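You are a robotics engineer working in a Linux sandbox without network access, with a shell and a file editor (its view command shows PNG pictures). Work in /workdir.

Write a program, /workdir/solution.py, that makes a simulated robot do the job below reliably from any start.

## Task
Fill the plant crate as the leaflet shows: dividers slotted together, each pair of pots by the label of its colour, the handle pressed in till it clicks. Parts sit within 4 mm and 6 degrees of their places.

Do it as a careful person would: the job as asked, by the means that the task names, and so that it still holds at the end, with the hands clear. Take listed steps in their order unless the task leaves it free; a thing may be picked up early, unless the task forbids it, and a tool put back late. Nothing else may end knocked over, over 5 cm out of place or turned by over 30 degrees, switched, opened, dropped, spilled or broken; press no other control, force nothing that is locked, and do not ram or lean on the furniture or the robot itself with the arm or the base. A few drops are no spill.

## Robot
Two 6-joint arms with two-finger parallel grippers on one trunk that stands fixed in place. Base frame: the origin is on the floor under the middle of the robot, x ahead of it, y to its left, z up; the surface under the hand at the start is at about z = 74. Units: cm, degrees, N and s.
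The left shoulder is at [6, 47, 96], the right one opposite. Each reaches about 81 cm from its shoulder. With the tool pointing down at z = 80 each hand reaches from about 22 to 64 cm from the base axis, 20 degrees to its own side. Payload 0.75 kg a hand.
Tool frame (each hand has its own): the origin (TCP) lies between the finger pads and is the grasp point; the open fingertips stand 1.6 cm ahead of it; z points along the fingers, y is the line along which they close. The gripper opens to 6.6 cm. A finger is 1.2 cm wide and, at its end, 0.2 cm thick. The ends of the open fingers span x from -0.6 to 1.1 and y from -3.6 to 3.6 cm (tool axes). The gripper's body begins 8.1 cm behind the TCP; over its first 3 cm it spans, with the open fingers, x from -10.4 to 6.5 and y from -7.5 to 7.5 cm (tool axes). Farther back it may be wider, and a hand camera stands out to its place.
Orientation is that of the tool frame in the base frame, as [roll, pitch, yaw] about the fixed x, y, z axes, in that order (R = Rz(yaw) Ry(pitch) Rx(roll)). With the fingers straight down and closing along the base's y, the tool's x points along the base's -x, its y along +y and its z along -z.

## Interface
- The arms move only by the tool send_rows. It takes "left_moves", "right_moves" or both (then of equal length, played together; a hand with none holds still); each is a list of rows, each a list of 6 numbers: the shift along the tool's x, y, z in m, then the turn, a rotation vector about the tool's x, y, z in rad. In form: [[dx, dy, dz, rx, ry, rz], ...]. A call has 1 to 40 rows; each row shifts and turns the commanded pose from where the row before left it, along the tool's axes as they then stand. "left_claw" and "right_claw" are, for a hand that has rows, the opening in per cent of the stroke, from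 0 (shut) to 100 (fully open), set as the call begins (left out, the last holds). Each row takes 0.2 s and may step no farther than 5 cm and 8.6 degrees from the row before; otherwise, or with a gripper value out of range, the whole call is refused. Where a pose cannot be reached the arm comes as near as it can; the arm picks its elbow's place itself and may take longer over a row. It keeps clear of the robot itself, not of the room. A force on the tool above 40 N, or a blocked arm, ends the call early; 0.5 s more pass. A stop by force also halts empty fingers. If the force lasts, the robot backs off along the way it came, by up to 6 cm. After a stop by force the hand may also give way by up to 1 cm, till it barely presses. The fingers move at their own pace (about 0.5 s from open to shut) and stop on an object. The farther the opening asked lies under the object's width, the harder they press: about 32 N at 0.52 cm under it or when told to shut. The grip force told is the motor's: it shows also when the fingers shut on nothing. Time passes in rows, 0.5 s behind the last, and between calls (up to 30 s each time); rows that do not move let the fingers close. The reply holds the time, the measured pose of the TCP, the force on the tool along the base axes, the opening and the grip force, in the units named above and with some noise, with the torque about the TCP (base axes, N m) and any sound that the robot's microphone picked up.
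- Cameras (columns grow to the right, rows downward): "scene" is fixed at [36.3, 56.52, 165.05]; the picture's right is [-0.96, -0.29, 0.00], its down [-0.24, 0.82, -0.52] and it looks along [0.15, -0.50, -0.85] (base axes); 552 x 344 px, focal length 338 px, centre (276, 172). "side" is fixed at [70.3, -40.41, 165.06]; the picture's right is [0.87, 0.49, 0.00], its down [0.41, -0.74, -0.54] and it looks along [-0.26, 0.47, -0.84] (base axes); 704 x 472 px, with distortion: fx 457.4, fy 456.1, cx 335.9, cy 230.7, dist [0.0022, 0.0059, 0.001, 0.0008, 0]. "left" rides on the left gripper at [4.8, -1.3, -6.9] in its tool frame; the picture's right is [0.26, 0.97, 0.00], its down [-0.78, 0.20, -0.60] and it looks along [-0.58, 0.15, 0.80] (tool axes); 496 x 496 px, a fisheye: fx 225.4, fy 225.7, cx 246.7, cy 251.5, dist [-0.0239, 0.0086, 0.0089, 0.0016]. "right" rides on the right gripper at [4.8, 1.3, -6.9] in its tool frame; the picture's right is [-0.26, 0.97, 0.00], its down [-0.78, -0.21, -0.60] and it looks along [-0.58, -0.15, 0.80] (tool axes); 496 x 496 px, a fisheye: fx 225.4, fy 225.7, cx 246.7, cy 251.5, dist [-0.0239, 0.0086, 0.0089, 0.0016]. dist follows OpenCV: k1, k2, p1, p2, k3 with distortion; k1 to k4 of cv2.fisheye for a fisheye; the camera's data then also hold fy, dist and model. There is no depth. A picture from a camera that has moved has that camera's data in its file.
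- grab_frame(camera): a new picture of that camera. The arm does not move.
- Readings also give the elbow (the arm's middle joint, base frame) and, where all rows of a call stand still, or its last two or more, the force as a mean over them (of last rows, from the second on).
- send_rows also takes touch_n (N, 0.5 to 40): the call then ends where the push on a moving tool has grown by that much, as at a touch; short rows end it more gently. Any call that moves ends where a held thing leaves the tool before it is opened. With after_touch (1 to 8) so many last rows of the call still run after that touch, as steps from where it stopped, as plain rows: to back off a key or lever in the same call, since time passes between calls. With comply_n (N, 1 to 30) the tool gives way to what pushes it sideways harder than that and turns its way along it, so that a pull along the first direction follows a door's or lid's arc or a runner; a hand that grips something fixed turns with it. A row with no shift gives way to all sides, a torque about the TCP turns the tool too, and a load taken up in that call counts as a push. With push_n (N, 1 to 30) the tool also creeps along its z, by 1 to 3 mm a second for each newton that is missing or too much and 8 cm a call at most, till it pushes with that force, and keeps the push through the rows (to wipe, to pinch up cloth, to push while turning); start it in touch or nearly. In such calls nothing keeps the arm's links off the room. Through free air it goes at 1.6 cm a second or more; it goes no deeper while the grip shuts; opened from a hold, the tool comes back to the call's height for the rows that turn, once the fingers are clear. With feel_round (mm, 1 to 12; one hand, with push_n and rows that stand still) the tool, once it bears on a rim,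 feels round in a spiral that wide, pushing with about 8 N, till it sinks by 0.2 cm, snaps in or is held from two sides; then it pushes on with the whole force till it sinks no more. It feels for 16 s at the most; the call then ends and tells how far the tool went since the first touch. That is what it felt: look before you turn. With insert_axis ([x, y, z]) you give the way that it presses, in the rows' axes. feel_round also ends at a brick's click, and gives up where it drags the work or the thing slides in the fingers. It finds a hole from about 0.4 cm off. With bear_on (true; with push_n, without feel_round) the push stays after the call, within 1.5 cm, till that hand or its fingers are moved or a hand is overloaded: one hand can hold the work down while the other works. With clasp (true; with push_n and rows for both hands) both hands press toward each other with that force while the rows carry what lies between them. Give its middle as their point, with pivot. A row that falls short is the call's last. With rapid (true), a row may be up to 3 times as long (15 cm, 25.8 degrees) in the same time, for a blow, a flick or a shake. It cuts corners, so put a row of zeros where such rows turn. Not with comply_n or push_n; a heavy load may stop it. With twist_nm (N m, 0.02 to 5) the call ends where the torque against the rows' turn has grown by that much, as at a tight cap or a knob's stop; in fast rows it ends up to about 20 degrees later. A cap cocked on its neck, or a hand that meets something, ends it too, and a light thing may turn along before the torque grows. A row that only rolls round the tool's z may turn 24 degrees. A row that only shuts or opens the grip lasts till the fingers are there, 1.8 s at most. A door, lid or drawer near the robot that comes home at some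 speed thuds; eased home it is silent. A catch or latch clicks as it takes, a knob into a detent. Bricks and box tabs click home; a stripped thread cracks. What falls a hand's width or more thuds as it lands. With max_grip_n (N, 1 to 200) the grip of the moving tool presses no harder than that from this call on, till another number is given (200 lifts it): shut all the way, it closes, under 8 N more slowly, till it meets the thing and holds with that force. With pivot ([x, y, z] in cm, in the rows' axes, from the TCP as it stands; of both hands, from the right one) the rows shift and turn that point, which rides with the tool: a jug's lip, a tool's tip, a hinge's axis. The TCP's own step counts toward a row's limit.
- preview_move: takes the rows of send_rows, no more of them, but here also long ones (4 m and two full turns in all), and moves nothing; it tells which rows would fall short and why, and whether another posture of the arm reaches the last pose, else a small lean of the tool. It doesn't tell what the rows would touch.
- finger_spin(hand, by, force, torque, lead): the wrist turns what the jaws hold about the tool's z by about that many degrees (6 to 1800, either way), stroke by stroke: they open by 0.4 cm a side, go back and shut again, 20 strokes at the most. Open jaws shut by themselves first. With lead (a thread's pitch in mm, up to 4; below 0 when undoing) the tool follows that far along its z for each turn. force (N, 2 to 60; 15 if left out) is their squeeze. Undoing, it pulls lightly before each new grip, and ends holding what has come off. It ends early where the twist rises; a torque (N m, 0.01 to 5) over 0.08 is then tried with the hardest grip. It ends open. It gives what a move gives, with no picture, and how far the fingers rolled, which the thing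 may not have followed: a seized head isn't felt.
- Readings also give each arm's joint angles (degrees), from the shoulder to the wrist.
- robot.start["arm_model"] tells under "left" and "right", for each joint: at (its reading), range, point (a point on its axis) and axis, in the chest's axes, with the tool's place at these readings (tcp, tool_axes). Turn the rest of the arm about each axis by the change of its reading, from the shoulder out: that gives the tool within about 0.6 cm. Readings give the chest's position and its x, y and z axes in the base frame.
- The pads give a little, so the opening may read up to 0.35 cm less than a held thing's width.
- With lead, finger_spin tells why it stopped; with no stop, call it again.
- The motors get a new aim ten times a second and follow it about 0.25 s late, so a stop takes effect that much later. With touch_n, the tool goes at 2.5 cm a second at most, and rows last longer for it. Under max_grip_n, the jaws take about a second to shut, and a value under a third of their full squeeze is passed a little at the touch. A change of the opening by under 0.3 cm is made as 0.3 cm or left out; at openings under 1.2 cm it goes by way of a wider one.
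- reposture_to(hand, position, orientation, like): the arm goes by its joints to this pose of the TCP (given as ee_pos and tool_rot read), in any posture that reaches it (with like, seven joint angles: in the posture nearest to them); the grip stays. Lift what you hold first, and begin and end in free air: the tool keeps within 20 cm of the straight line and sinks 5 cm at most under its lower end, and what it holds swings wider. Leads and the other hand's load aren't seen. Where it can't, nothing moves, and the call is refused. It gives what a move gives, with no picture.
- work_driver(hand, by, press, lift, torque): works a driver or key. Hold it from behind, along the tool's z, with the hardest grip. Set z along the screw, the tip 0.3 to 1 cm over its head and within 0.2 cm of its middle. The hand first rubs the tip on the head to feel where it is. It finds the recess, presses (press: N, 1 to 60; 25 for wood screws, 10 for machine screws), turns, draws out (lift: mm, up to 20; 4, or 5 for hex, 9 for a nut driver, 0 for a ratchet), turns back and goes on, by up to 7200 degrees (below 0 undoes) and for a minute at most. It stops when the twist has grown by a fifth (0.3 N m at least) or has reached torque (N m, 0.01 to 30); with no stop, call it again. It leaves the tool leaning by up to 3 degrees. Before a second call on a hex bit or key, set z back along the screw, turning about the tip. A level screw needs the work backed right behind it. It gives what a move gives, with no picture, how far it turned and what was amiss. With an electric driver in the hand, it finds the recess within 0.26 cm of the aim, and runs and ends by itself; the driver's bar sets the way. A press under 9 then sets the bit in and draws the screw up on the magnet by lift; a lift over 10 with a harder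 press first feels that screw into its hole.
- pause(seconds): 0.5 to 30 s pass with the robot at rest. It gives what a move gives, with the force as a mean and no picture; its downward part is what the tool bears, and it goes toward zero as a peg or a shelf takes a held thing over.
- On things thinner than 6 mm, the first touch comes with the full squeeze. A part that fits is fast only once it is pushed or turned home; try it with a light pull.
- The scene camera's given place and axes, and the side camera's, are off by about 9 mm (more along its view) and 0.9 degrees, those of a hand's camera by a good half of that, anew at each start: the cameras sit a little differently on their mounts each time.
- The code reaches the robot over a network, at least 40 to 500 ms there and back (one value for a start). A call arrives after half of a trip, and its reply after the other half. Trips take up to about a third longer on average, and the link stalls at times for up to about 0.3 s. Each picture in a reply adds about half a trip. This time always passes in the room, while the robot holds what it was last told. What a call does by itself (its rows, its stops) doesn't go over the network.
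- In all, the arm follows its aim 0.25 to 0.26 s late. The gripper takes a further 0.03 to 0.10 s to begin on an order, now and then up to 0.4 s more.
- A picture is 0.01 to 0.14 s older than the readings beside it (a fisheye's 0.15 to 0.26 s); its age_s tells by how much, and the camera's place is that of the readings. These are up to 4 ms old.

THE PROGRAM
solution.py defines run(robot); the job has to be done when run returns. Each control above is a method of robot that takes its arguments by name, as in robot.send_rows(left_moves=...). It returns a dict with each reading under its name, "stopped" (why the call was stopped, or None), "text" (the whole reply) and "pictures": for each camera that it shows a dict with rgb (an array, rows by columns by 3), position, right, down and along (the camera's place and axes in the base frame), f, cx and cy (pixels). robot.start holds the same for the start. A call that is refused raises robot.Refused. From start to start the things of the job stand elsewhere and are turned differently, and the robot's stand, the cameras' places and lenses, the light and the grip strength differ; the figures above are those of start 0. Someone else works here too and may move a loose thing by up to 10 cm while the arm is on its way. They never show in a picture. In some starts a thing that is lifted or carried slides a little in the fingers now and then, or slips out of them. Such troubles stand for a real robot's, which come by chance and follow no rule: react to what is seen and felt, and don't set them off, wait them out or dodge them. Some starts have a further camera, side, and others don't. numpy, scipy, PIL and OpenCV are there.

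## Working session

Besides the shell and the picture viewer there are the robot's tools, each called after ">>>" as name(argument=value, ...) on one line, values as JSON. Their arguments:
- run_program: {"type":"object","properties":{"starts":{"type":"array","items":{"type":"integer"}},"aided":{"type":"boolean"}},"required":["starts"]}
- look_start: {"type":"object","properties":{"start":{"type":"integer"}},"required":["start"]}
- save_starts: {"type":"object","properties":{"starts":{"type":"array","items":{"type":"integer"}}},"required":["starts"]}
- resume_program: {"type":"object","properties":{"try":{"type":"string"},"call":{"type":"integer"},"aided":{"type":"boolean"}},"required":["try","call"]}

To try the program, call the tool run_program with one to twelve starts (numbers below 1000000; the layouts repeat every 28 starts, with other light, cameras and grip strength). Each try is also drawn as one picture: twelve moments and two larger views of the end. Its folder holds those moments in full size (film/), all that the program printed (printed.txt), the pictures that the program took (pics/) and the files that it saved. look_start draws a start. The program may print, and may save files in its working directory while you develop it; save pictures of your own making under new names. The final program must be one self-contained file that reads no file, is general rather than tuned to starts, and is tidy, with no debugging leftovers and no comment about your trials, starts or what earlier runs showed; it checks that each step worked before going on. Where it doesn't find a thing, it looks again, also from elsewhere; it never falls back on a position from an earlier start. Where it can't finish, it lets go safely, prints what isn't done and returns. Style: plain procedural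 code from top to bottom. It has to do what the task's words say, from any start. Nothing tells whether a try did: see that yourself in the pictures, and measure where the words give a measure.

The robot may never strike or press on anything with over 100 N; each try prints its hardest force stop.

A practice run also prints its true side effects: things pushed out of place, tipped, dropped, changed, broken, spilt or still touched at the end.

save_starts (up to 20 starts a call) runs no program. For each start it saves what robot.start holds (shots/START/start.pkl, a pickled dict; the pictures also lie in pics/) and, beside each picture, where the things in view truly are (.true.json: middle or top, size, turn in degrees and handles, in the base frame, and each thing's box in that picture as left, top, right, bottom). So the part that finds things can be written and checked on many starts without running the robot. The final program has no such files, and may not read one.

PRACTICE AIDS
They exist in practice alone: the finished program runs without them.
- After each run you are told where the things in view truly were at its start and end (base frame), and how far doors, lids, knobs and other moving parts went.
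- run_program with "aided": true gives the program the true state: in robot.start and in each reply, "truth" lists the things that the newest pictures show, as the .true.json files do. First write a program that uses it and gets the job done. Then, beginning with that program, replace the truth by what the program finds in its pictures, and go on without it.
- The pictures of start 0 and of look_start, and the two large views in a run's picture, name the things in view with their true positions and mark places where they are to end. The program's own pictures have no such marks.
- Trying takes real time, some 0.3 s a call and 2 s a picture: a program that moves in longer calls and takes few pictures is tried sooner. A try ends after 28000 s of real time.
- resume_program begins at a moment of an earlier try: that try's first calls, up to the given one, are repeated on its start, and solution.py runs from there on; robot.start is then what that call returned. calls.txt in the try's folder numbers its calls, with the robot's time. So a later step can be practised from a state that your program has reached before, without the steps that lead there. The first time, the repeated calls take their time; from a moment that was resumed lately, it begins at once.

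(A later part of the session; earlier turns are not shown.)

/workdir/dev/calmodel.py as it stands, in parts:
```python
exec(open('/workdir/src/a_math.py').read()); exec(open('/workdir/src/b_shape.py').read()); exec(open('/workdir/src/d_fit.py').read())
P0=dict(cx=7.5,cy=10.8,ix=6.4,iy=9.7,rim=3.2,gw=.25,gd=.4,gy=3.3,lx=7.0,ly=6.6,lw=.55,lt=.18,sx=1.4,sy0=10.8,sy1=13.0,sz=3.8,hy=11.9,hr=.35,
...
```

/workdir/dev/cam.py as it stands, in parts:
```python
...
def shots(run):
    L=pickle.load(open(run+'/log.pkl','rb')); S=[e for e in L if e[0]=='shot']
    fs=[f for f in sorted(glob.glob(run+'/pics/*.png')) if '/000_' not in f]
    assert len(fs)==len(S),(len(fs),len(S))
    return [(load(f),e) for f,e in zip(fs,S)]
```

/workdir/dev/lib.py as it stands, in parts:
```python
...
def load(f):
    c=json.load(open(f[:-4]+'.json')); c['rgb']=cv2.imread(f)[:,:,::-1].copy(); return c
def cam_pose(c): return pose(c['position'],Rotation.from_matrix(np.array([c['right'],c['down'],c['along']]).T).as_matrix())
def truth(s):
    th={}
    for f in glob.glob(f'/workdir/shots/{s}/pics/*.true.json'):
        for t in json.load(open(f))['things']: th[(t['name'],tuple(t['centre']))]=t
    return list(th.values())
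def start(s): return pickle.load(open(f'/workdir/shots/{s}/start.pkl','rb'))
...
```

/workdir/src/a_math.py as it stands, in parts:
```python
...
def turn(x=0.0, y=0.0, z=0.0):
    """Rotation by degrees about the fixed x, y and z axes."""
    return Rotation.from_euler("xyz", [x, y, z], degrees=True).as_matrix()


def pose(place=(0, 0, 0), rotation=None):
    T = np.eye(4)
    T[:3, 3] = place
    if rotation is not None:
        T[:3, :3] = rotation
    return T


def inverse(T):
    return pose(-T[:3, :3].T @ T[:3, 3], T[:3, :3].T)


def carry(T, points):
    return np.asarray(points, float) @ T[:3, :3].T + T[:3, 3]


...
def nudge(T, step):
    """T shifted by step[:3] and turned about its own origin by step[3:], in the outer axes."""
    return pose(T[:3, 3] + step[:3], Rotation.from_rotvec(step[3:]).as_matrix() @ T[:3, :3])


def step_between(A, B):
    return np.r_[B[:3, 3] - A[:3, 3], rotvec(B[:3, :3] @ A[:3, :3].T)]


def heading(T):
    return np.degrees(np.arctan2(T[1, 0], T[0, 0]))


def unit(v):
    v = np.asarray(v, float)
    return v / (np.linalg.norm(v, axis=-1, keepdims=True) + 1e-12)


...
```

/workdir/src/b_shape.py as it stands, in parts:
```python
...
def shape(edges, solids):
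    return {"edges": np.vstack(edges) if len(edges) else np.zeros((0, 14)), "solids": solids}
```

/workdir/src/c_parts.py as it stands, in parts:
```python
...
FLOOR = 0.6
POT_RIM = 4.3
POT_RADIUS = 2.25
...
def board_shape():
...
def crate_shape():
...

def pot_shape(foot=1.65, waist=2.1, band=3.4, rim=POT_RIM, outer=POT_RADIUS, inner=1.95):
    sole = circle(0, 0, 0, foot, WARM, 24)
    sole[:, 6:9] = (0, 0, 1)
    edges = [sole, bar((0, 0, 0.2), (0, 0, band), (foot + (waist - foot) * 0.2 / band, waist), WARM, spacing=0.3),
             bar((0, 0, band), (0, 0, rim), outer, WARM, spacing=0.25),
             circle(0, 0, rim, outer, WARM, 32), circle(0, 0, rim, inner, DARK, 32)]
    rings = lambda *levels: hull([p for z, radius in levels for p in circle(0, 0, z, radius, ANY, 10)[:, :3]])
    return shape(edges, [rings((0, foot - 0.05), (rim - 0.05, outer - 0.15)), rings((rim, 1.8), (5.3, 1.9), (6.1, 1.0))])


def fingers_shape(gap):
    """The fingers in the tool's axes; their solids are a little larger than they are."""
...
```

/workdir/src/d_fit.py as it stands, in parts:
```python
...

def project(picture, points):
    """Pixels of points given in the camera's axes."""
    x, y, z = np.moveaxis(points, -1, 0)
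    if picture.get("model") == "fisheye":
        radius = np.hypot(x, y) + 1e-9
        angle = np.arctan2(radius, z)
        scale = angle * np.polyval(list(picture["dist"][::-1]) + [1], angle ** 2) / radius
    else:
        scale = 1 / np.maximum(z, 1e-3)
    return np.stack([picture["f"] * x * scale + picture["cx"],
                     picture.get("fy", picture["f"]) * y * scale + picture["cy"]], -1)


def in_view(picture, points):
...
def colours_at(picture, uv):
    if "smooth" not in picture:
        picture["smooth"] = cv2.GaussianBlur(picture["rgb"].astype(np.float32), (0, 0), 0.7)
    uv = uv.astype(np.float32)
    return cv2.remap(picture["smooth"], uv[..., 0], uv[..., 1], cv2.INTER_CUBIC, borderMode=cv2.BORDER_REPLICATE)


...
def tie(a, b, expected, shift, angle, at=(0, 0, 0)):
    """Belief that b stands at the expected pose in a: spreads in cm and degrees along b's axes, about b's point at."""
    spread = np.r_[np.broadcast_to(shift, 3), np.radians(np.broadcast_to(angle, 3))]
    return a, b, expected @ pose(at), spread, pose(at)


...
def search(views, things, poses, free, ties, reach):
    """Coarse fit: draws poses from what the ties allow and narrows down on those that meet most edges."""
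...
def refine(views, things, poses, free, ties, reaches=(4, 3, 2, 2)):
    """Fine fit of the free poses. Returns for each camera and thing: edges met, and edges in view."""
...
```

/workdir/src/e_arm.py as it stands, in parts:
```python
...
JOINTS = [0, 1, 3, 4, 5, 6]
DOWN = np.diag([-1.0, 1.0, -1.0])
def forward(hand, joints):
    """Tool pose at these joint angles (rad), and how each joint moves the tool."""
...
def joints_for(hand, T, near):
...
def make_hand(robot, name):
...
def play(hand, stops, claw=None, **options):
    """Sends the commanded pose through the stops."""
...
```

View /workdir/dev/m1.png

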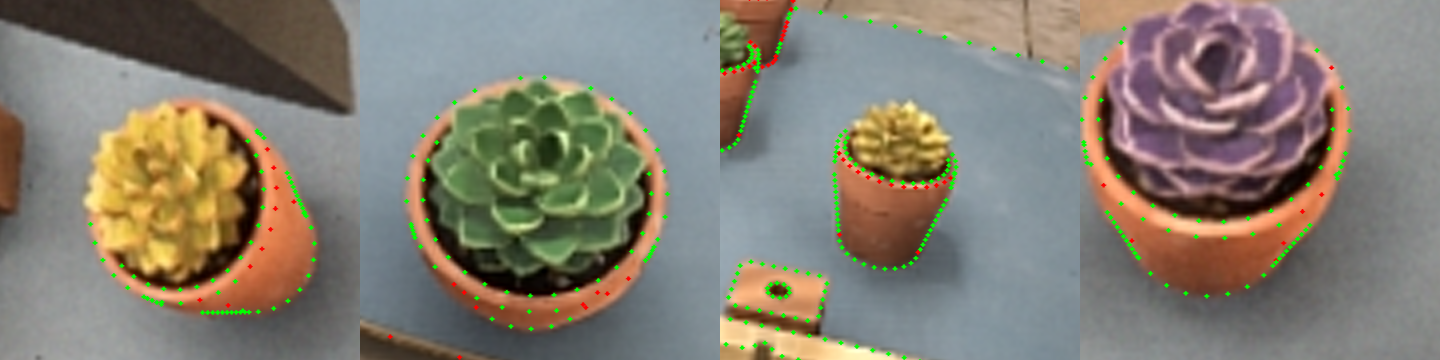

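```bash
cd /workdir; sed -i 's/^POT_RIM = 4.3/POT_RIM = 4.43/; s/foot=1.65, waist=2.1, band=3.4, rim=POT_RIM, outer=POT_RADIUS, inner=1.95/foot=1.63, waist=2.25, band=3.38, rim=POT_RIM, outer=POT_RADIUS, inner=1.98/' src/c_parts.py
cat > dev/an2.py <<'EOF'
from lib import *
import cam as C
tr=truth(12); pots=[t['centre'] for t in tr if 'pup' in t['name']]
things={'board':board_shape(),'crate':crate_shape()}
base={'board':pose((42.5,9.8,75.2)),'crate':pose((47,9.8,75.2))}
for i,p in enumerate(pots): base[f'p{i}']=pose((p[0],p[1],75.2)); things[f'p{i}']=pot_shape()
names=list(things)
L=pickle.load(open('../runs/007_start12/log.pkl','rb')); st=L[0][1]; S=C.shots('../runs/007_start12')
for h in('left','right'):
    hand=make_hand(SimpleNamespace(start=st),h); G=inverse(hand.read)@cam_pose(st['pictures'][h])
    SS=[(p,e) for p,e in S if e[1]==h]
    th={f'f{j}':fingers_shape(e[4][h+'_finger_gap'])[0] for j,(p,e) in enumerate(SS[:5])}; ps={n:np.eye(4) for n in th}; ps['cam']=G
    V=[(p,'cam',[f'f{j}']) for j,(p,e) in enumerate(SS[:5])]; t=[tie('f0','cam',G,.6,.35)]
    search(V,th,ps,['cam'],t,50);search(V,th,ps,['cam'],t,12); r=refine(V,th,ps,['cam'],t); M=ps['cam']; print(h,step_between(G,M)*[1,1,1,57,57,57],np.sum(list(r.values()),0))
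    A=[];B=[];A2=[]
    for p,e in SS:
        read=cam_pose(p)@inverse(G); q=np.radians(e[4][h+'_joint angles'])[JOINTS]; things['fing']=fingers_shape(e[4][h+'_finger_gap'])[1]
        poses=dict(base,cam=read@M,fing=read); ties=[tie('board','cam',inverse(base['board'])@read@M,.5,2.5,at=inverse(M)[:3,3])]; v=[(p,'cam',names)]
        search(v,things,poses,['cam'],ties,30);search(v,things,poses,['cam'],ties,10); r=refine(v,things,poses,['cam'],ties); r=np.sum(list(r.values()),0)
        d=step_between(read,poses['cam']@inverse(M)); J=forward(hand,q)[1]
        if r[0]>.7*r[1]: A.append(J);B.append(d);A2.append(np.kron(np.eye(2),read[:3,:3]))
        print(np.degrees(q).round().astype(int),d*[1,1,1,57,57,57],r)
    W=np.array([1,1,1,20,20,20.])[:,None]; b=(np.array(B)[:,:,None]*W).reshape(-1)
    for nm,X in(('joint',A),('tool',A2),('base',[np.eye(6)]*len(A)),('joint+tool',np.concatenate([A,A2],2)),('joint+base',np.concatenate([A,[np.eye(6)]*len(A)],2))):
        X=(np.array(X)*W).reshape(len(b),-1); x=np.linalg.solve(X.T@X+1e-3*np.eye(X.shape[1]),X.T@b); res=(b-X@x).reshape(-1,6)/W.T*[1,1,1,57,57,57]
        print(nm,np.sqrt((res**2).mean(0)),np.degrees(x[:6]) if nm[0]=='j' else '')
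EOF
cd dev; python an2.py | sed 's/  */ /g'
```

```text
left [ 0.08 -0.28 -0.16 -0.41 0.12 0.04] [415 430]
[40 54 42 7 93 40] [-0.04 0.23 0.16 1.55 0.54 0.01] [435 480]
[42 41 74 0 67 72] [0.04 0.28 0.09 1.25 0.59 0.07] [357 383]
[ 41 42 66 0 72 131] [0.01 0.2 0.12 1.5 0.36 0.17] [467 530]
[44 47 56 0 77 -1] [0.01 0.28 0.11 1.35 0.67 0.17] [354 354]
[ 44 49 53 0 78 -46] [0.05 0.25 0.1 1.57 0.81 0.26] [471 539]
[ 40 42 70 0 70 -50] [0.05 0.26 0.12 1.5 0.89 0.18] [528 608]
[ 40 37 65 0 80 -50] [0.06 0.24 0.15 1.5 0.88 0.22] [697 774]
[ 24 17 96 0 68 -66] [0.02 0.16 0.14 1.18 1.08 0.15] [ 792 1009]
[ 17 15 110 0 56 -73] [0.01 0.08 0.12 1. 1.26 0.06] [711 977]
[ 9 7 116 0 57 -81] [0.07 0.07 0.17 0.83 1.57 0.02] [ 792 1122]
[ 18 -2 126 0 57 -72] [0.05 0.16 0.21 1.07 1.4 0.03] [ 835 1138]
[ 11 7 109 0 64 11] [-0.01 0.02 0.23 0.97 1.29 0.04] [295 366]
[ 14 17 111 0 52 14] [-0.01 0.13 0.1 0.7 1.17 -0.06] [180 241]
[ 14 17 111 0 52 14] [-0.02 0.13 0.11 0.69 1.11 -0.08] [139 202]
[ 14 17 111 0 52 14] [-0.04 0.13 0.1 0.67 1.04 -0.08] [114 171]
[ 14 17 111 0 52 13] [-0.04 0.12 0.1 0.72 1.05 -0.09] [114 167]
[ 17 6 129 -8 32 24] [ 0.01 0.11 0.02 0.81 1.04 -0.06] [149 253]
[ 30 -20 150 -24 32 49] [0.13 0.22 0.1 1.23 0.67 0.37] [272 401]
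[ 43 -11 139 -26 45 80] [0.23 0.19 0.2 1.48 0.28 0.5 ] [281 408]
[ 14 -6 127 0 59 103] [0.06 0.28 0.34 0.44 1.33 0.13] [186 287]
[ 11 6 109 0 64 101] [-0.04 0.15 0.2 0.78 1.06 0.24] [215 281]
[ 17 14 111 0 54 107] [0.08 0.22 0.15 0.71 1.21 0.3 ] [164 235]
[ 10 30 66 0 84 100] [-0.14 0.04 0.18 1.02 1.08 0.3 ] [320 430]
[ 10 30 65 0 85 -80] [-0.13 0.13 0.22 0.93 1.22 0.36] [663 839]
[12 16 94 -2 61 13] [-0.15 0.09 0.08 0.77 0.79 0.14] [299 387]
[ 54 5 120 -11 49 61] [0.22 0.26 0.03 1.53 0.15 0.31] [380 479]
[ 50 13 116 -1 51 50] [0.16 0.24 0.08 1.46 0.52 0.03] [303 408]
joint [0.07 0.09 0.05 0.1 0.19 0.05] [ 0.07 0.57 -1.22 -0.66 2.03 0.46]
tool [0.11 0.15 0.05 1.09 0.92 0.11] 
base [0.09 0.08 0.05 0.3 0.37 0.12] 
joint+tool [0.07 0.08 0.05 0.11 0.14 0.06] [ 0.11 0.56 -1.21 -0.71 2.02 13.89]
joint+base [0.04 0.04 0.04 0.09 0.19 0.05] [ 0.13 0.18 -0.59 -0.54 1.85 0.6 ]
right [ 0.45 0.04 0.08 -0.16 -0.11 -0.28] [425 430]
[55 16 95 0 69 55] [ 0.03 -0.32 0.3 -0.58 1.54 3.08] [340 464]
[43 35 72 0 73 43] [ 0.04 -0.3 0.32 -0.24 1.75 3.14] [273 323]
[45 35 83 -3 54 17] [ 0.07 -0.35 0.18 -0.66 1.31 2.78] [207 227]
[51 36 72 -2 52 7] [ 0.04 -0.52 0.14 -1.02 0.62 2.85] [482 570]
[36 26 86 1 69 36] [-0.01 -0.2 0.32 -0.13 1.87 3.01] [333 393]
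[28 32 82 -5 57 31] [-0.07 -0.25 0.16 -0.46 1.37 2.88] [211 232]
joint [0.06 0.07 0.02 0.19 0.12 0.05] [-0.64 0.23 -1. 1.09 2.08 -4.1 ]
tool [0.06 0.1 0.07 0.46 0.21 0.12] 
base [0.05 0.1 0.08 0.29 0.4 0.13] 
joint+tool [0.03 0.07 0.03 0.11 0.1 0.06] [-0.8 0.31 -0.46 1.59 1.63 58.26]
joint+base [0.04 0.05 0.02 0.11 0.15 0.04] [-0.27 0.03 -0.4 1. 1.68 -3.15]
```

```bash
cd /workdir; cat > src/f_find.py <<'EOF'
# ---------------------------------------------------------------- finding things from afar

CELL = 0.5


def camera_pose(picture):
    axes = np.transpose([picture["right"], picture["down"], picture["along"]])
    return pose(picture["position"], Rotation.from_matrix(axes).as_matrix())


def level_grid(half_x, half_y):
    x, y = np.meshgrid(np.arange(-half_x, half_x + 0.1, CELL), np.arange(-half_y, half_y + 0.1, CELL), indexing="ij")
    return np.stack([x, y, 0 * x], -1)


def top_view(picture, camera, points):
    """The picture's colours at a grid of points, and where it shows them."""
    points = carry(inverse(camera), points)
    return colours_at(picture, project(picture, points)), in_view(picture, points)


def blueness(colour):
    return (colour[..., 2] - colour[..., 0]) / (colour.sum(-1) + 60)


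def find_rectangle(views, grid, half_x, half_y, margin, yaws):
    """Pose of the rectangle that stands out most from its margin in these top views (values, where seen)."""
    spots = level_grid(*[np.ceil(np.hypot(half_x, half_y) + margin)] * 2)
    best = (-np.inf, None)
    for yaw in yaws:
        outside = (np.abs(spots @ turn(z=yaw))[..., :2] - (half_x, half_y)).max(-1)
        inner, outer = ((outside > low) & (outside <= low + margin) for low in (-margin, 0))
        score = 0
        for values, seen in views:
            means = []
            for band in (inner, outer):
                total, share = (cv2.filter2D(layer.astype(np.float32), -1, band / band.sum(),
                                             borderType=cv2.BORDER_CONSTANT) for layer in (values * seen, seen))
                means.append(total / (share + 1e-3))
            score = score + (means[0] - means[1]) * share
        at = np.unravel_index(np.argmax(score), score.shape)
        if score[at] > best[0]:
            best = (score[at], pose(grid[at], turn(z=yaw)))
    return best[1]


def guess_board(pictures):
    grid = level_grid(45, 75) + (48, 0, BOARD_TOP)
    views = []
    for picture in pictures:
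        colour, seen = top_view(picture, camera_pose(picture), grid)
        views.append((blueness(colour), seen & (colour.max(-1) > 60)))
    return find_rectangle(views, grid, 16, 43, 4, range(-30, 31, 3))


EOF
cat > dev/t_board.py <<'EOF'
from lib import *
for s in range(28):
    st=start(s); t=time.time(); B=guess_board(st['pictures'].values()); b=[t for t in truth(s) if 'board' in t['name']][0]
    print(s,(B[:2,3]-b['centre'][:2]),round(heading(B)),end=' | ')
print(time.time()-t if 0 else '')
for s in range(28):
    P=[t['centre'] for t in truth(s) if 'pup' in t['name']]; c=[t['centre'] for t in truth(s) if 'plant crate' in t['name']][0]
    print(s,c[:2],[(round(p[0]-c[0]),round(p[1]-c[1]),round(float(np.hypot(p[0]-6,p[1]+47)))) for p in P if p[1]-c[1]>-22 or np.hypot(p[0]-6,p[1]+47)>62])
EOF
cd dev; time python t_board.py
```

```text
0 [0.  0.2] 0 | 1 [ 0.5 -0.8] 0 | 2 [-0.5  0.2] 0 | 3 [-0.5 -0.3] 0 | 4 [-0.5 -0.3] 0 | 5 [0.  0.7] 3 | 6 [ 0.  -0.3] 0 | 7 [2.  1.2] 0 | 8 [1.5 0.7] 0 | 9 [-1.5 -0.3] 0 | 10 [1.  2.7] 3 | 11 [2.  0.7] 0 | 12 [ 1.5 -0.8] 3 | 13 [-1.   1.7] 0 | 14 [ 1.  -0.8] 0 | 15 [0.5 0.7] 3 | 16 [1.  2.7] 3 | 17 [ 0.5 -0.3] 3 | 18 [ 1.5 -0.3] 0 | 19 [1.  1.2] 0 | 20 [0.  0.7] 0 | 21 [-0.5  0.7] 0 | 22 [1.5 0.2] 0 | 23 [0.  1.2] 0 | 24 [-1.   0.2] 0 | 25 [0.5 1.2] 0 | 26 [1.5 1.7] 0 | 27 [-1.   2.2] 0 | 
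0 [52.0, 4.8] [(-16, -2, 58), (-18, -16, 46), (-4, -19, 53)]
1 [47.0, -5.2] [(-19, -12, 37), (-19, -21, 30)]
2 [52.0, 4.8] [(-19, -14, 47)]
3 [57.0, -0.2] [(-17, -21, 43)]
4 [57.0, -5.2] [(-14, -11, 48)]
5 [57.0, -0.2] [(-20, -10, 48), (-17, -1, 57)]
6 [52.0, 4.8] [(0, -20, 56), (-20, -16, 44)]
7 [47.0, 4.8] [(-14, 10, 68), (-5, -22, 47)]
8 [52.0, 4.8] [(-20, -20, 40), (-12, -12, 52)]
9 [47.0, -5.2] [(-13, 10, 59)]
10 [57.0, -0.2] [(-17, -8, 52), (-9, -17, 51)]
11 [52.0, -5.2] [(-19, 0, 50), (-15, -12, 43), (3, -18, 55)]
12 [47.0, 9.8] [(-19, -18, 44), (-18, 10, 70), (-3, -20, 53)]
13 [52.0, -5.2] [(-9, -21, 42), (-19, 3, 52)]
14 [52.0, -0.2] [(-16, -17, 42)]
15 [47.0, 4.8] [(-18, -21, 39), (5, -19, 56)]
16 [52.0, 9.8] [(-18, 4, 67)]
17 [52.0, 4.8] [(-8, -21, 49), (-20, -22, 40)]
18 [52.0, 4.8] [(-20, -12, 47), (-18, -2, 57)]
19 [47.0, -5.2] [(-16, -22, 32)]
20 [52.0, 4.8] [(-18, -3, 56), (-5, -20, 52)]
21 [47.0, -0.2] [(-18, -2, 50), (-16, -9, 45)]
22 [57.0, 4.8] [(8, -25, 65), (-7, -20, 55)]
23 [47.0, -0.2] [(-18, -19, 36), (-16, -9, 45)]
24 [47.0, -0.2] [(-20, -5, 47), (0, -20, 49), (-16, -12, 43)]
25 [52.0, -5.2] [(4, -19, 55)]
26 [52.0, 4.8] [(-15, -4, 57)]
27 [52.0, 4.8] [(-13, -10, 54)]
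real	0m48.952s
user	0m47.902s
sys	0m0.319s
```

```bash
cd /workdir; cat > dev/x1.py <<'EOF'
import pickle
def ori(tilt=0,yaw=0,roll=0): return turn(roll,-tilt,yaw)@DOWN
def run(robot):
    np.set_printoptions(suppress=True,linewidth=220,floatmode='fixed',precision=1,sign=' ')
    L=make_hand(robot,'left'); R=make_hand(robot,'right')
    play(R,[(pose((30,-35,100),ori()),4)])
    T=pose((38,2,86),ori(12))
    play(L,[(nudge(T,np.r_[0,0,5,0,0,0]),3),(T,2)],claw=0)
    q=joints_for(L,T,L.joints); F=lambda d:(forward(L,q+np.radians(d))[0],4)
    one=np.array([1,-1,1,1,-1,1.])*2.5; E=np.eye(6)
    play(L,[F(one),F(one),F(one/2),F(0*one)]); a=L.joints
    play(L,[F(-one),F(-one),F(-one/2),F(0*one)]); b=L.joints
    w=np.degrees(a-b)/2*np.sign(one); print('w',w*10)
    play(L,[F(-w*np.sign(one))])
    q=q-np.radians(w*np.sign(one)); J=forward(L,q)[1]
    def delta(j,T0):
        c=J[:3,j] if j<5 else J[3:,j]*7; d=step_between(T0,L.read); d=d[:3] if j<5 else d[3:]*7
        return 10*d@unit(c), 10*np.linalg.norm(d-unit(c)*(d@unit(c)))
    for j in (0,4,2,3,5,1):
        for extra in (0.1,0.25,0.45):
            out=[]
            for s in (1,1,1,-1,-1,-1):
                T0=L.read; play(L,[F(s*E[j]*(w[j]+extra)),F(0*one)]); d,o=delta(j,T0); out.append((d,o))
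                q[j]+=d/10/np.linalg.norm(J[:3,j] if j<5 else J[3:,j]*7)
            print('pulse',j+1,extra,np.array(out)[:,0],'other',np.array(out)[:,1].max().round(1))
    for j in (0,4,2):
        T0=L.read; out=[]
        for k in range(6):
            play(L,[F(-E[j]*1.5),F(-E[j]*1.5),F(E[j]*w[j]),F(E[j]*w[j]),F(E[j]*w[j]),F(0*one)]); out.append(delta(j,T0))
        print('return',j+1,np.array(out)[:,0],'other',np.array(out)[:,1])
EOF
cat src/a_math.py src/e_arm.py dev/x1.py > solution.py
```

```text
(no output)
```

>>> run_program(starts=[12], aided=true)

```text
start 12: the program ran to its end; ended at 176 s after 131 calls; force stops 0; side effects: none; picture: runs/011_start12/film.png
truly, at the start (base frame, cm): short divider middle [39.5, 38.3, 76.8], turned -90.0 degrees; short divider middle [43.5, 38.3, 76.8], turned -90.0 degrees; long divider middle [47.5, 38.3, 76.8], turned -90.0 degrees; potted purple pup middle [53.0, -25.5, 78.3], turned -4.0 degrees; potted purple pup middle [28.1, -8.6, 78.3], turned -30.0 degrees; purple label middle [31.5, 30.8, 79.8], turned -90.0 degrees; potted green pup middle [29.1, 19.5, 78.3], turned -25.0 degrees; potted green pup middle [53.0, -16.5, 78.3], turned 113.0 degrees; green label middle [31.5, 45.8, 79.8], turned -90.0 degrees; potted yellow pup middle [44.2, -10.7, 78.3], turned 43.0 degrees; potted yellow pup middle [29.5, -27.5, 78.3], turned -102.0 degrees; yellow label middle [31.5, 38.3, 79.8], turned -90.0 degrees; crate handle middle [55.3, 38.3, 82.4], turned -90.0 degrees; plant crate middle [47.0, 9.8, 77.1], turned -90.0 degrees; blue potting board middle [42.5, 9.8, 76.1], turned -90.0 degrees; crate leaflet middle [71.9, 20.6, 87.3], turned -87.0 degrees
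truly, at the end (base frame, cm): short divider middle [39.5, 38.3, 76.8], turned -90.0 degrees; short divider middle [43.5, 38.3, 76.8], turned -90.0 degrees; long divider middle [47.5, 38.3, 76.8], turned -90.0 degrees; potted purple pup middle [53.0, -25.5, 78.3], turned -4.0 degrees; potted purple pup middle [28.1, -8.6, 78.3], turned -30.0 degrees; purple label middle [31.5, 30.8, 79.8], turned -90.0 degrees; potted green pup middle [29.1, 19.5, 78.3], turned -25.0 degrees; potted green pup middle [53.0, -16.5, 78.3], turned 113.0 degrees; green label middle [31.5, 45.8, 79.8], turned -90.0 degrees; potted yellow pup middle [44.2, -10.7, 78.3], turned 43.0 degrees; potted yellow pup middle [29.5, -27.5, 78.3], turned -102.0 degrees; yellow label middle [31.5, 38.3, 79.8], turned -90.0 degrees; crate handle middle [55.3, 38.3, 82.4], turned -90.0 degrees; blue potting board middle [42.5, 9.8, 76.1], turned -90.0 degrees; plant crate middle [47.0, 9.8, 77.1], turned -90.0 degrees; crate leaflet middle [71.9, 20.6, 87.3], turned -87.0 degrees
w [  1.0  12.0   6.0   2.5   4.0   1.0]
pulse 1 0.1 [ 0.1  0.1  0.1 -0.2 -0.2 -0.3] other 0.1
pulse 1 0.25 [ 0.4  0.5  0.4 -1.8 -1.4 -1.4] other 1.9
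pulse 1 0.45 [ 0.3  1.3  0.5 -1.8 -2.1 -2.9] other 0.3
pulse 5 0.1 [ 0.2 -0.1  0.2 -0.7  0.1  0.1] other 0.8
pulse 5 0.25 [ 0.5  0.6  0.6 -0.3 -0.7 -0.4] other 0.4
pulse 5 0.45 [ 1.8  1.0  1.4 -1.2 -1.2 -1.0] other 0.6
pulse 3 0.1 [ 2.1  0.7  0.4 -2.1 -2.0 -2.1] other 0.9
pulse 3 0.25 [ 0.2  1.2  1.3 -2.2 -0.1 -0.4] other 0.8
pulse 3 0.45 [ 1.1  1.4  0.7 -2.2 -0.7 -0.8] other 0.6
pulse 4 0.1 [ 0.4  0.4  0.0  0.1 -0.1 -0.1] other 0.2
pulse 4 0.25 [ 0.5  0.5  0.6  0.1  0.6  0.2] other 0.2
pulse 4 0.45 [ 1.4  1.0  1.3 -0.3 -0.4 -0.1] other 0.2
pulse 6 0.1 [ 0.0  0.0  0.0  0.0  0.0  0.0] other 0.2
pulse 6 0.25 [ 0.1  0.2  0.2 -0.1  0.0  0.0] other 0.2
pulse 6 0.45 [ 0.1  0.1  0.2  0.0 -0.0  0.0] other 0.3
pulse 2 0.1 [ 0.3  0.0  0.1 -1.2 -0.7  1.3] other 0.8
pulse 2 0.25 [ 0.4  0.9  1.5 -0.4  0.3  0.1] other 0.9
pulse 2 0.45 [ 0.4  1.4  2.1 -0.0 -0.1 -0.3] other 0.9
return 1 [-1.5 -2.1 -1.6 -1.3 -2.3 -1.8] other [ 1.0  0.9  0.1  0.2  0.3  0.5]
return 5 [ 0.6  0.8  1.3  1.4  0.7  1.3] other [ 0.2  0.1  0.5  0.4  0.6  1.3]
return 3 [ 2.9  1.7  3.4  2.4 -0.9 -3.9] other [ 0.1  0.5  0.7  0.4  0.8  1.3]
```

```bash
cd /workdir; cat > src/e_arm.py <<'EOF'
# ---------------------------------------------------------------- arms
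# A hand has three poses: as commanded, as read from its motors, and as it truly is.
# The command lies off the reading by the arm's sag, and on the move also by each joint's friction.
# The truth lies off the reading by a bias (joint offsets and a small rest), learnt from pictures.

JOINTS = [0, 1, 3, 4, 5, 6]
DOWN = np.diag([-1.0, 1.0, -1.0])
STROKE = 6.6
WRIST = 20.0
REACH = 58.8


class Trouble(Exception):
    """A step of the job that could not be done."""


def forward(hand, joints):
    """Tool pose at these joint angles (rad), and how each joint moves the tool."""
    T, axes, points = np.eye(4), [], []
    for axis, point, angle in zip(hand.axes, hand.points, joints - hand.zero):
        axes.append(T[:3, :3] @ axis)
        points.append(carry(T, point))
        R = cv2.Rodrigues(axis * angle)[0]
        T = T @ pose(point - R @ point, R)
    T = T @ hand.tool_at_zero
    return T, np.c_[np.cross(axes, T[:3, 3] - points), axes].T


def joints_for(hand, T, joints):
    scale = np.repeat([1 / WRIST, 1], 3)
    for _ in range(30):
        now, J = forward(hand, joints)
        J = J * scale[:, None]
        step = np.linalg.solve(J.T @ J + 1e-4 * np.eye(6), J.T @ (scale * step_between(now, T)))
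        joints = joints + step * min(1, 0.3 / (np.abs(step).max() + 1e-12))
        joints = np.clip(joints, *hand.limits.T)
        if np.abs(step).max() < 1e-5:
            break
    return joints


def stretch(hand, T):
    """Distance from shoulder to wrist for this tool pose."""
    return np.linalg.norm(carry(T, (0, 0, -WRIST)) - hand.points[1])


def take_readings(hand, reply):
    hand.read = pose(reply[hand.name + "_ee_pos"], turn(*reply[hand.name + "_tool_rot"]))
    hand.joints = np.radians(reply[hand.name + "_joint angles"])[JOINTS]
    hand.gap = reply[hand.name + "_finger_gap"]


def make_hand(robot, name):
    model = robot.start["arm_model"][name]
    chest = np.array(robot.start["chest position"])
    hand = SimpleNamespace(robot=robot, name=name, side=1 if name == "left" else -1, holds=None, grip=None)
    hand.axes = unit(np.array(model["axis"])[JOINTS])
    hand.points = np.array(model["point"])[JOINTS] + chest
    hand.zero = np.radians(model["at"])[JOINTS]
    hand.limits = np.radians(model["range"])[JOINTS]
    hand.tool_at_zero = pose(model["tcp"] + chest, Rotation.from_matrix(np.transpose(model["tool_axes"])).as_matrix())
    take_readings(hand, robot.start)
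    hand.command = hand.aim = hand.read
    hand.sag, hand.friction, hand.bias = np.zeros(6), np.zeros(6), np.zeros(12)
    hand.bias_doubt = np.diag(np.r_[np.radians([0.7, 0.7, 1.2, 2, 2.5, 4]), [0.2] * 3, np.radians([0.4] * 3)] ** 2)
    hand.mount = hand.given_mount = inverse(hand.read) @ camera_pose(robot.start["pictures"][name])
    return hand


def bias_map(hand, joints):
    return np.c_[forward(hand, joints)[1], np.eye(6)]


def true_pose(hand):
    return nudge(hand.read, bias_map(hand, hand.joints) @ hand.bias)


def reading_for(hand, T, joints):
    """What the motors read when the tool truly is at T."""
    read = T
    for _ in range(2):
        joints = joints_for(hand, read, joints)
        read = nudge(T, -bias_map(hand, joints) @ hand.bias)
    return read


def learn_bias(hand, seen):
    """Takes in that a picture showed the tool at this pose."""
    H, doubt = bias_map(hand, hand.joints), hand.bias_doubt
    doubt[6:, 6:] += np.diag(np.r_[[0.1] * 3, np.radians([0.25] * 3)] ** 2)
    gain = doubt @ H.T @ np.linalg.inv(H @ doubt @ H.T + np.diag(np.r_[[0.005] * 3, [2e-4] * 3] ** 2))
    hand.bias = hand.bias + gain @ (step_between(hand.read, seen) - H @ hand.bias)
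    hand.bias_doubt = doubt - gain @ H @ doubt


def send(hand, commands, gap=None, **options):
    """Leads the command through these poses, a row for each where the step allows it."""
    rows, at = [], hand.command
    for T in commands:
        step = step_between(at, T)
        count = int(max(1, np.ceil(np.linalg.norm(step[:3]) / 4.8), np.ceil(np.linalg.norm(step[3:]) / 0.14)))
        for _ in range(count):
            rows.append((np.r_[step[:3] @ at[:3, :3] / 100, step[3:] @ at[:3, :3]] / count).tolist())
            at = nudge(at, step / count)
    if gap is not None:
        options[hand.name + "_claw"] = float(np.clip(100 * gap / STROKE, 0, 100))
    for first in range(0, len(rows), 40):
        reply = hand.robot.send_rows(**{hand.name + "_moves": rows[first:first + 40]}, **options)
        take_readings(hand, reply)
        hand.command = at
        if reply["stopped"] or any("out of reach" in key for key in reply):
            hand.command = hand.aim = hand.read
            break
    return reply


def stroke(hand, stops, pace=2.5, blocked=False, **options):
    """Moves the tool through true poses, pace cm a row, with each joint's friction added on the way.
    Unless the way may be blocked, what it then falls short by is put down to sag."""
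    aim, strain, commands = hand.aim, np.zeros(6), []
    joints = joints_for(hand, aim, hand.joints)
    for T, speed in zip(stops, np.broadcast_to(pace, len(stops))):
        step = step_between(aim, reading_for(hand, T, joints))
        count = int(max(1, np.ceil(np.linalg.norm(step[:3]) / speed),
                        np.ceil(np.degrees(np.linalg.norm(step[3:])) / min(7, 1 + 3 * speed))))
        for _ in range(count):
            aim = nudge(aim, step / count)
            before, joints = joints, joints_for(hand, aim, joints)
            strain = np.clip(strain + 8 * (joints - before), -hand.friction, hand.friction)
            commands.append(nudge(aim, hand.sag + forward(hand, joints)[1] @ strain))
    hand.aim = aim
    reply = send(hand, commands + commands[-1:] * 2 + [nudge(aim, hand.sag)], **options)
    if not blocked and hand.aim is aim:
        hand.aim, hand.sag = hand.read, step_between(hand.read, hand.command)
    return reply


def miss(hand, T):
    """How far the tool is from T, counting a turn by what it does 10 cm away."""
    step = step_between(true_pose(hand), T)
    return max(np.linalg.norm(step[:3]), 10 * np.linalg.norm(step[3:]))


def move(hand, stops, within=1.0, pace=2.5, **options):
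    """A stroke, and further ones until the tool is that near to the last stop."""
    reply = stroke(hand, stops, pace, **options)
    for _ in range(4):
        if reply["stopped"] or miss(hand, stops[-1]) < within:
            break
        reply = stroke(hand, stops[-1:], np.min(pace))
    return reply


def set_gap(hand, gap, **options):
    return send(hand, [hand.command] * 2, gap, **options)


def measure_friction(hand):
    """Comes to the same command from both sides; each joint stops short by its friction."""
    joints = joints_for(hand, hand.command, hand.joints)
    way = np.array([1, -1, 1, 1, -1, 1])
    ends = []
    for side in (way, -way):
        send(hand, [forward(hand, joints + np.radians(swing) * side)[0] for swing in (3, 3, 1.5, 0)])
        ends.append(hand.joints)
    hand.friction = np.maximum((ends[0] - ends[1]) / 2 * way, np.radians(0.1))
    hand.kicks = np.tile(hand.friction + np.radians(0.1), (2, 1))
    send(hand, [forward(hand, joints - hand.friction * way)[0]])
    hand.aim, hand.sag = hand.read, step_between(hand.read, hand.command)


def kick(hand, turns):
    """Turns single joints by small angles, each with one short push past its friction; the others rest."""
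    J, before = forward(hand, hand.joints)[1], hand.read
    moving = np.flatnonzero(turns)
    way = (turns[moving] > 0).astype(int)
    push = turns.copy()
    push[moving] += np.sign(turns[moving]) * hand.kicks[way, moving]
    send(hand, [nudge(hand.command, J @ push), nudge(hand.command, J @ turns / 2)])
    scale = np.repeat([1, 5], 3)
    done = np.linalg.lstsq(J[:, moving] * scale[:, None], step_between(before, hand.read) * scale, rcond=None)[0]
    short = (turns[moving] - done) * np.sign(turns[moving])
    hand.kicks[way, moving] = np.clip(hand.kicks[way, moving] + 0.6 * short, 0, hand.friction[moving] + 0.015)
    hand.aim, hand.sag = hand.read, step_between(hand.read, hand.command)


def facing(yaw, lean=0.0):
    """Fingers down, the camera looking along yaw, the fingertips leaning that way too."""
    return turn(0, -lean, yaw) @ DOWN


EOF
python - <<'EOF'
s=open('/workdir/src/f_find.py').read()
cp=s[s.index('def camera_pose'):s.index('def level_grid')]
s=s.replace(cp,'')
open('/workdir/src/f_find.py','w').write(s)
d=open('/workdir/src/d_fit.py').read()
d=d.replace('def project(',cp+'def project(',1)
open('/workdir/src/d_fit.py','w').write(d)
EOF
cat > src/g_look.py <<'EOF'
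# ---------------------------------------------------------------- keeping track of things
# job.things holds the shapes and job.poses the poses of all that is known, hands and cameras included.
# job.seats holds the pose in the crate of each part that is already in it.


def shoot(job, hand):
    picture = job.robot.grab_frame(camera=hand.name)["pictures"][hand.name]
    hand.read = camera_pose(picture) @ inverse(hand.given_mount)
    return picture


def place_riders(job):
    """Brings the poses of what rides on a hand or in the crate up to date."""
    for hand in job.hands:
        job.poses[hand.name] = true_pose(hand)
        job.poses[hand.name + " camera"] = job.poses[hand.name] @ hand.mount
        job.things[hand.name] = fingers_shape(hand.gap)[1]
        if hand.holds:
            job.poses[hand.holds] = job.poses[hand.name] @ hand.grip
    for name, seat in job.seats.items():
        job.poses[name] = job.poses["crate"] @ seat


def stays(job, name, shift, angle, at=(0, 0, 0)):
    """Belief that a thing is about where it is thought to be."""
    return tie("board", name, inverse(job.poses["board"]) @ job.poses[name], shift, angle, at)


def standing(job, name, shift, angle):
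    return stays(job, name, (shift, shift, 0.01), (0.03, 0.03, angle))


def camera_stays(job, hand, shift, angle):
    return stays(job, hand.name + " camera", shift, angle, inverse(hand.mount)[:3, 3])


def share(tally, name):
    """Which share of a thing's edges in view was met; none where too few were in view."""
    met, seen = np.sum([(0, 0)] + [count for (_, thing), count in tally.items() if thing == name], axis=0)
    return met / max(seen, 20)


def calibrate_camera(hand, shots):
    """Finds how the camera sits on the hand from the fingers' edges in these (picture, opening)."""
    things = {k: fingers_shape(gap)[0] for k, (_, gap) in enumerate(shots)}
    views = [(picture, "camera", [k]) for k, (picture, _) in enumerate(shots)]
    ties = [tie(0, "camera", hand.given_mount, 0.7, 0.35)]
    best = -1
    for reach in (20, 40, 60, 90):
        poses = {**dict.fromkeys(things, np.eye(4)), "camera": hand.given_mount}
        for width in (reach, reach // 2, 10):
            search(views, things, poses, ["camera"], ties, width)
        met, seen = np.sum(list(refine(views, things, poses, ["camera"], ties).values()), axis=0)
        if met / seen > best:
            best, hand.mount = met / seen, poses["camera"]
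        if best > 0.85:
            break
    return best


def guess_crate(job, views):
    grid = carry(job.poses["board"], level_grid(16, 43) + (0, 0, RIM / 2))
    tops = [top_view(picture, job.poses[camera], grid) for picture, camera, _ in views]
    tops = [(-blueness(colour), seen & (colour.max(-1) > 80)) for colour, seen in tops]
    turned = round(heading(job.poses["board"]))
    T = find_rectangle(tops, grid, 7.5, 10.8, 2.5, range(-40, 41, 5))
    return pose(T[:3, 3] - job.poses["board"][:3, 2] * RIM / 2, job.poses["board"][:3, :3] @ T[:3, :3])


def lookout(job, hand, along, yaw=0.0):
    """Tool pose from which a hand's camera overlooks the board's whole depth."""
    T = job.poses["board"] @ pose((-8, along, 21), facing(yaw, 20))
    while stretch(hand, T) > REACH - 1:
        T[:2, 3] += unit(hand.points[1, :2] - T[:2, 3])
    return T


EOF
cat > dev/x2.py <<'EOF'
import pickle
def run(robot):
    np.set_printoptions(suppress=True,linewidth=220,precision=2)
    job=SimpleNamespace(robot=robot,hands=[make_hand(robot,n) for n in('left','right')],seats={},things={'board':board_shape()},poses={'board':guess_board(robot.start['pictures'].values())})
    L,R=job.hands; out=[]
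    for h,y in((L,18),(R,-25)):
        T=lookout(job,h,y); move(h,[T]); measure_friction(h); print(h.name,'friction',np.degrees(h.friction))
        shots=[(robot.start['pictures'][h.name],h.gap)]
        set_gap(h,4.4); shots.append((shoot(job,h),h.gap)); set_gap(h,6.6); shots.append((shoot(job,h),h.gap))
        print('cal',round(calibrate_camera(h,shots),2),step_between(h.given_mount,h.mount)*[1,1,1,57,57,57])
        out.append((h.name,dict(shots[-1][0]),true_pose(h),h.mount))
    for h,y,yaw in((R,-8,25),(R,-36,0),(L,28,-45)):
        T=lookout(job,h,y,yaw); stroke(h,[T]); print('miss',step_between(T,true_pose(h))*[1,1,1,57,57,57]); out.append((h.name,shoot(job,h),true_pose(h),h.mount))
    for o in out: o[1].pop('smooth',0)
    pickle.dump((job.poses['board'],out),open('log.pkl','wb'))
EOF
cat src/[a-g]_*.py dev/x2.py > solution.py
```

```text
(no output)
```

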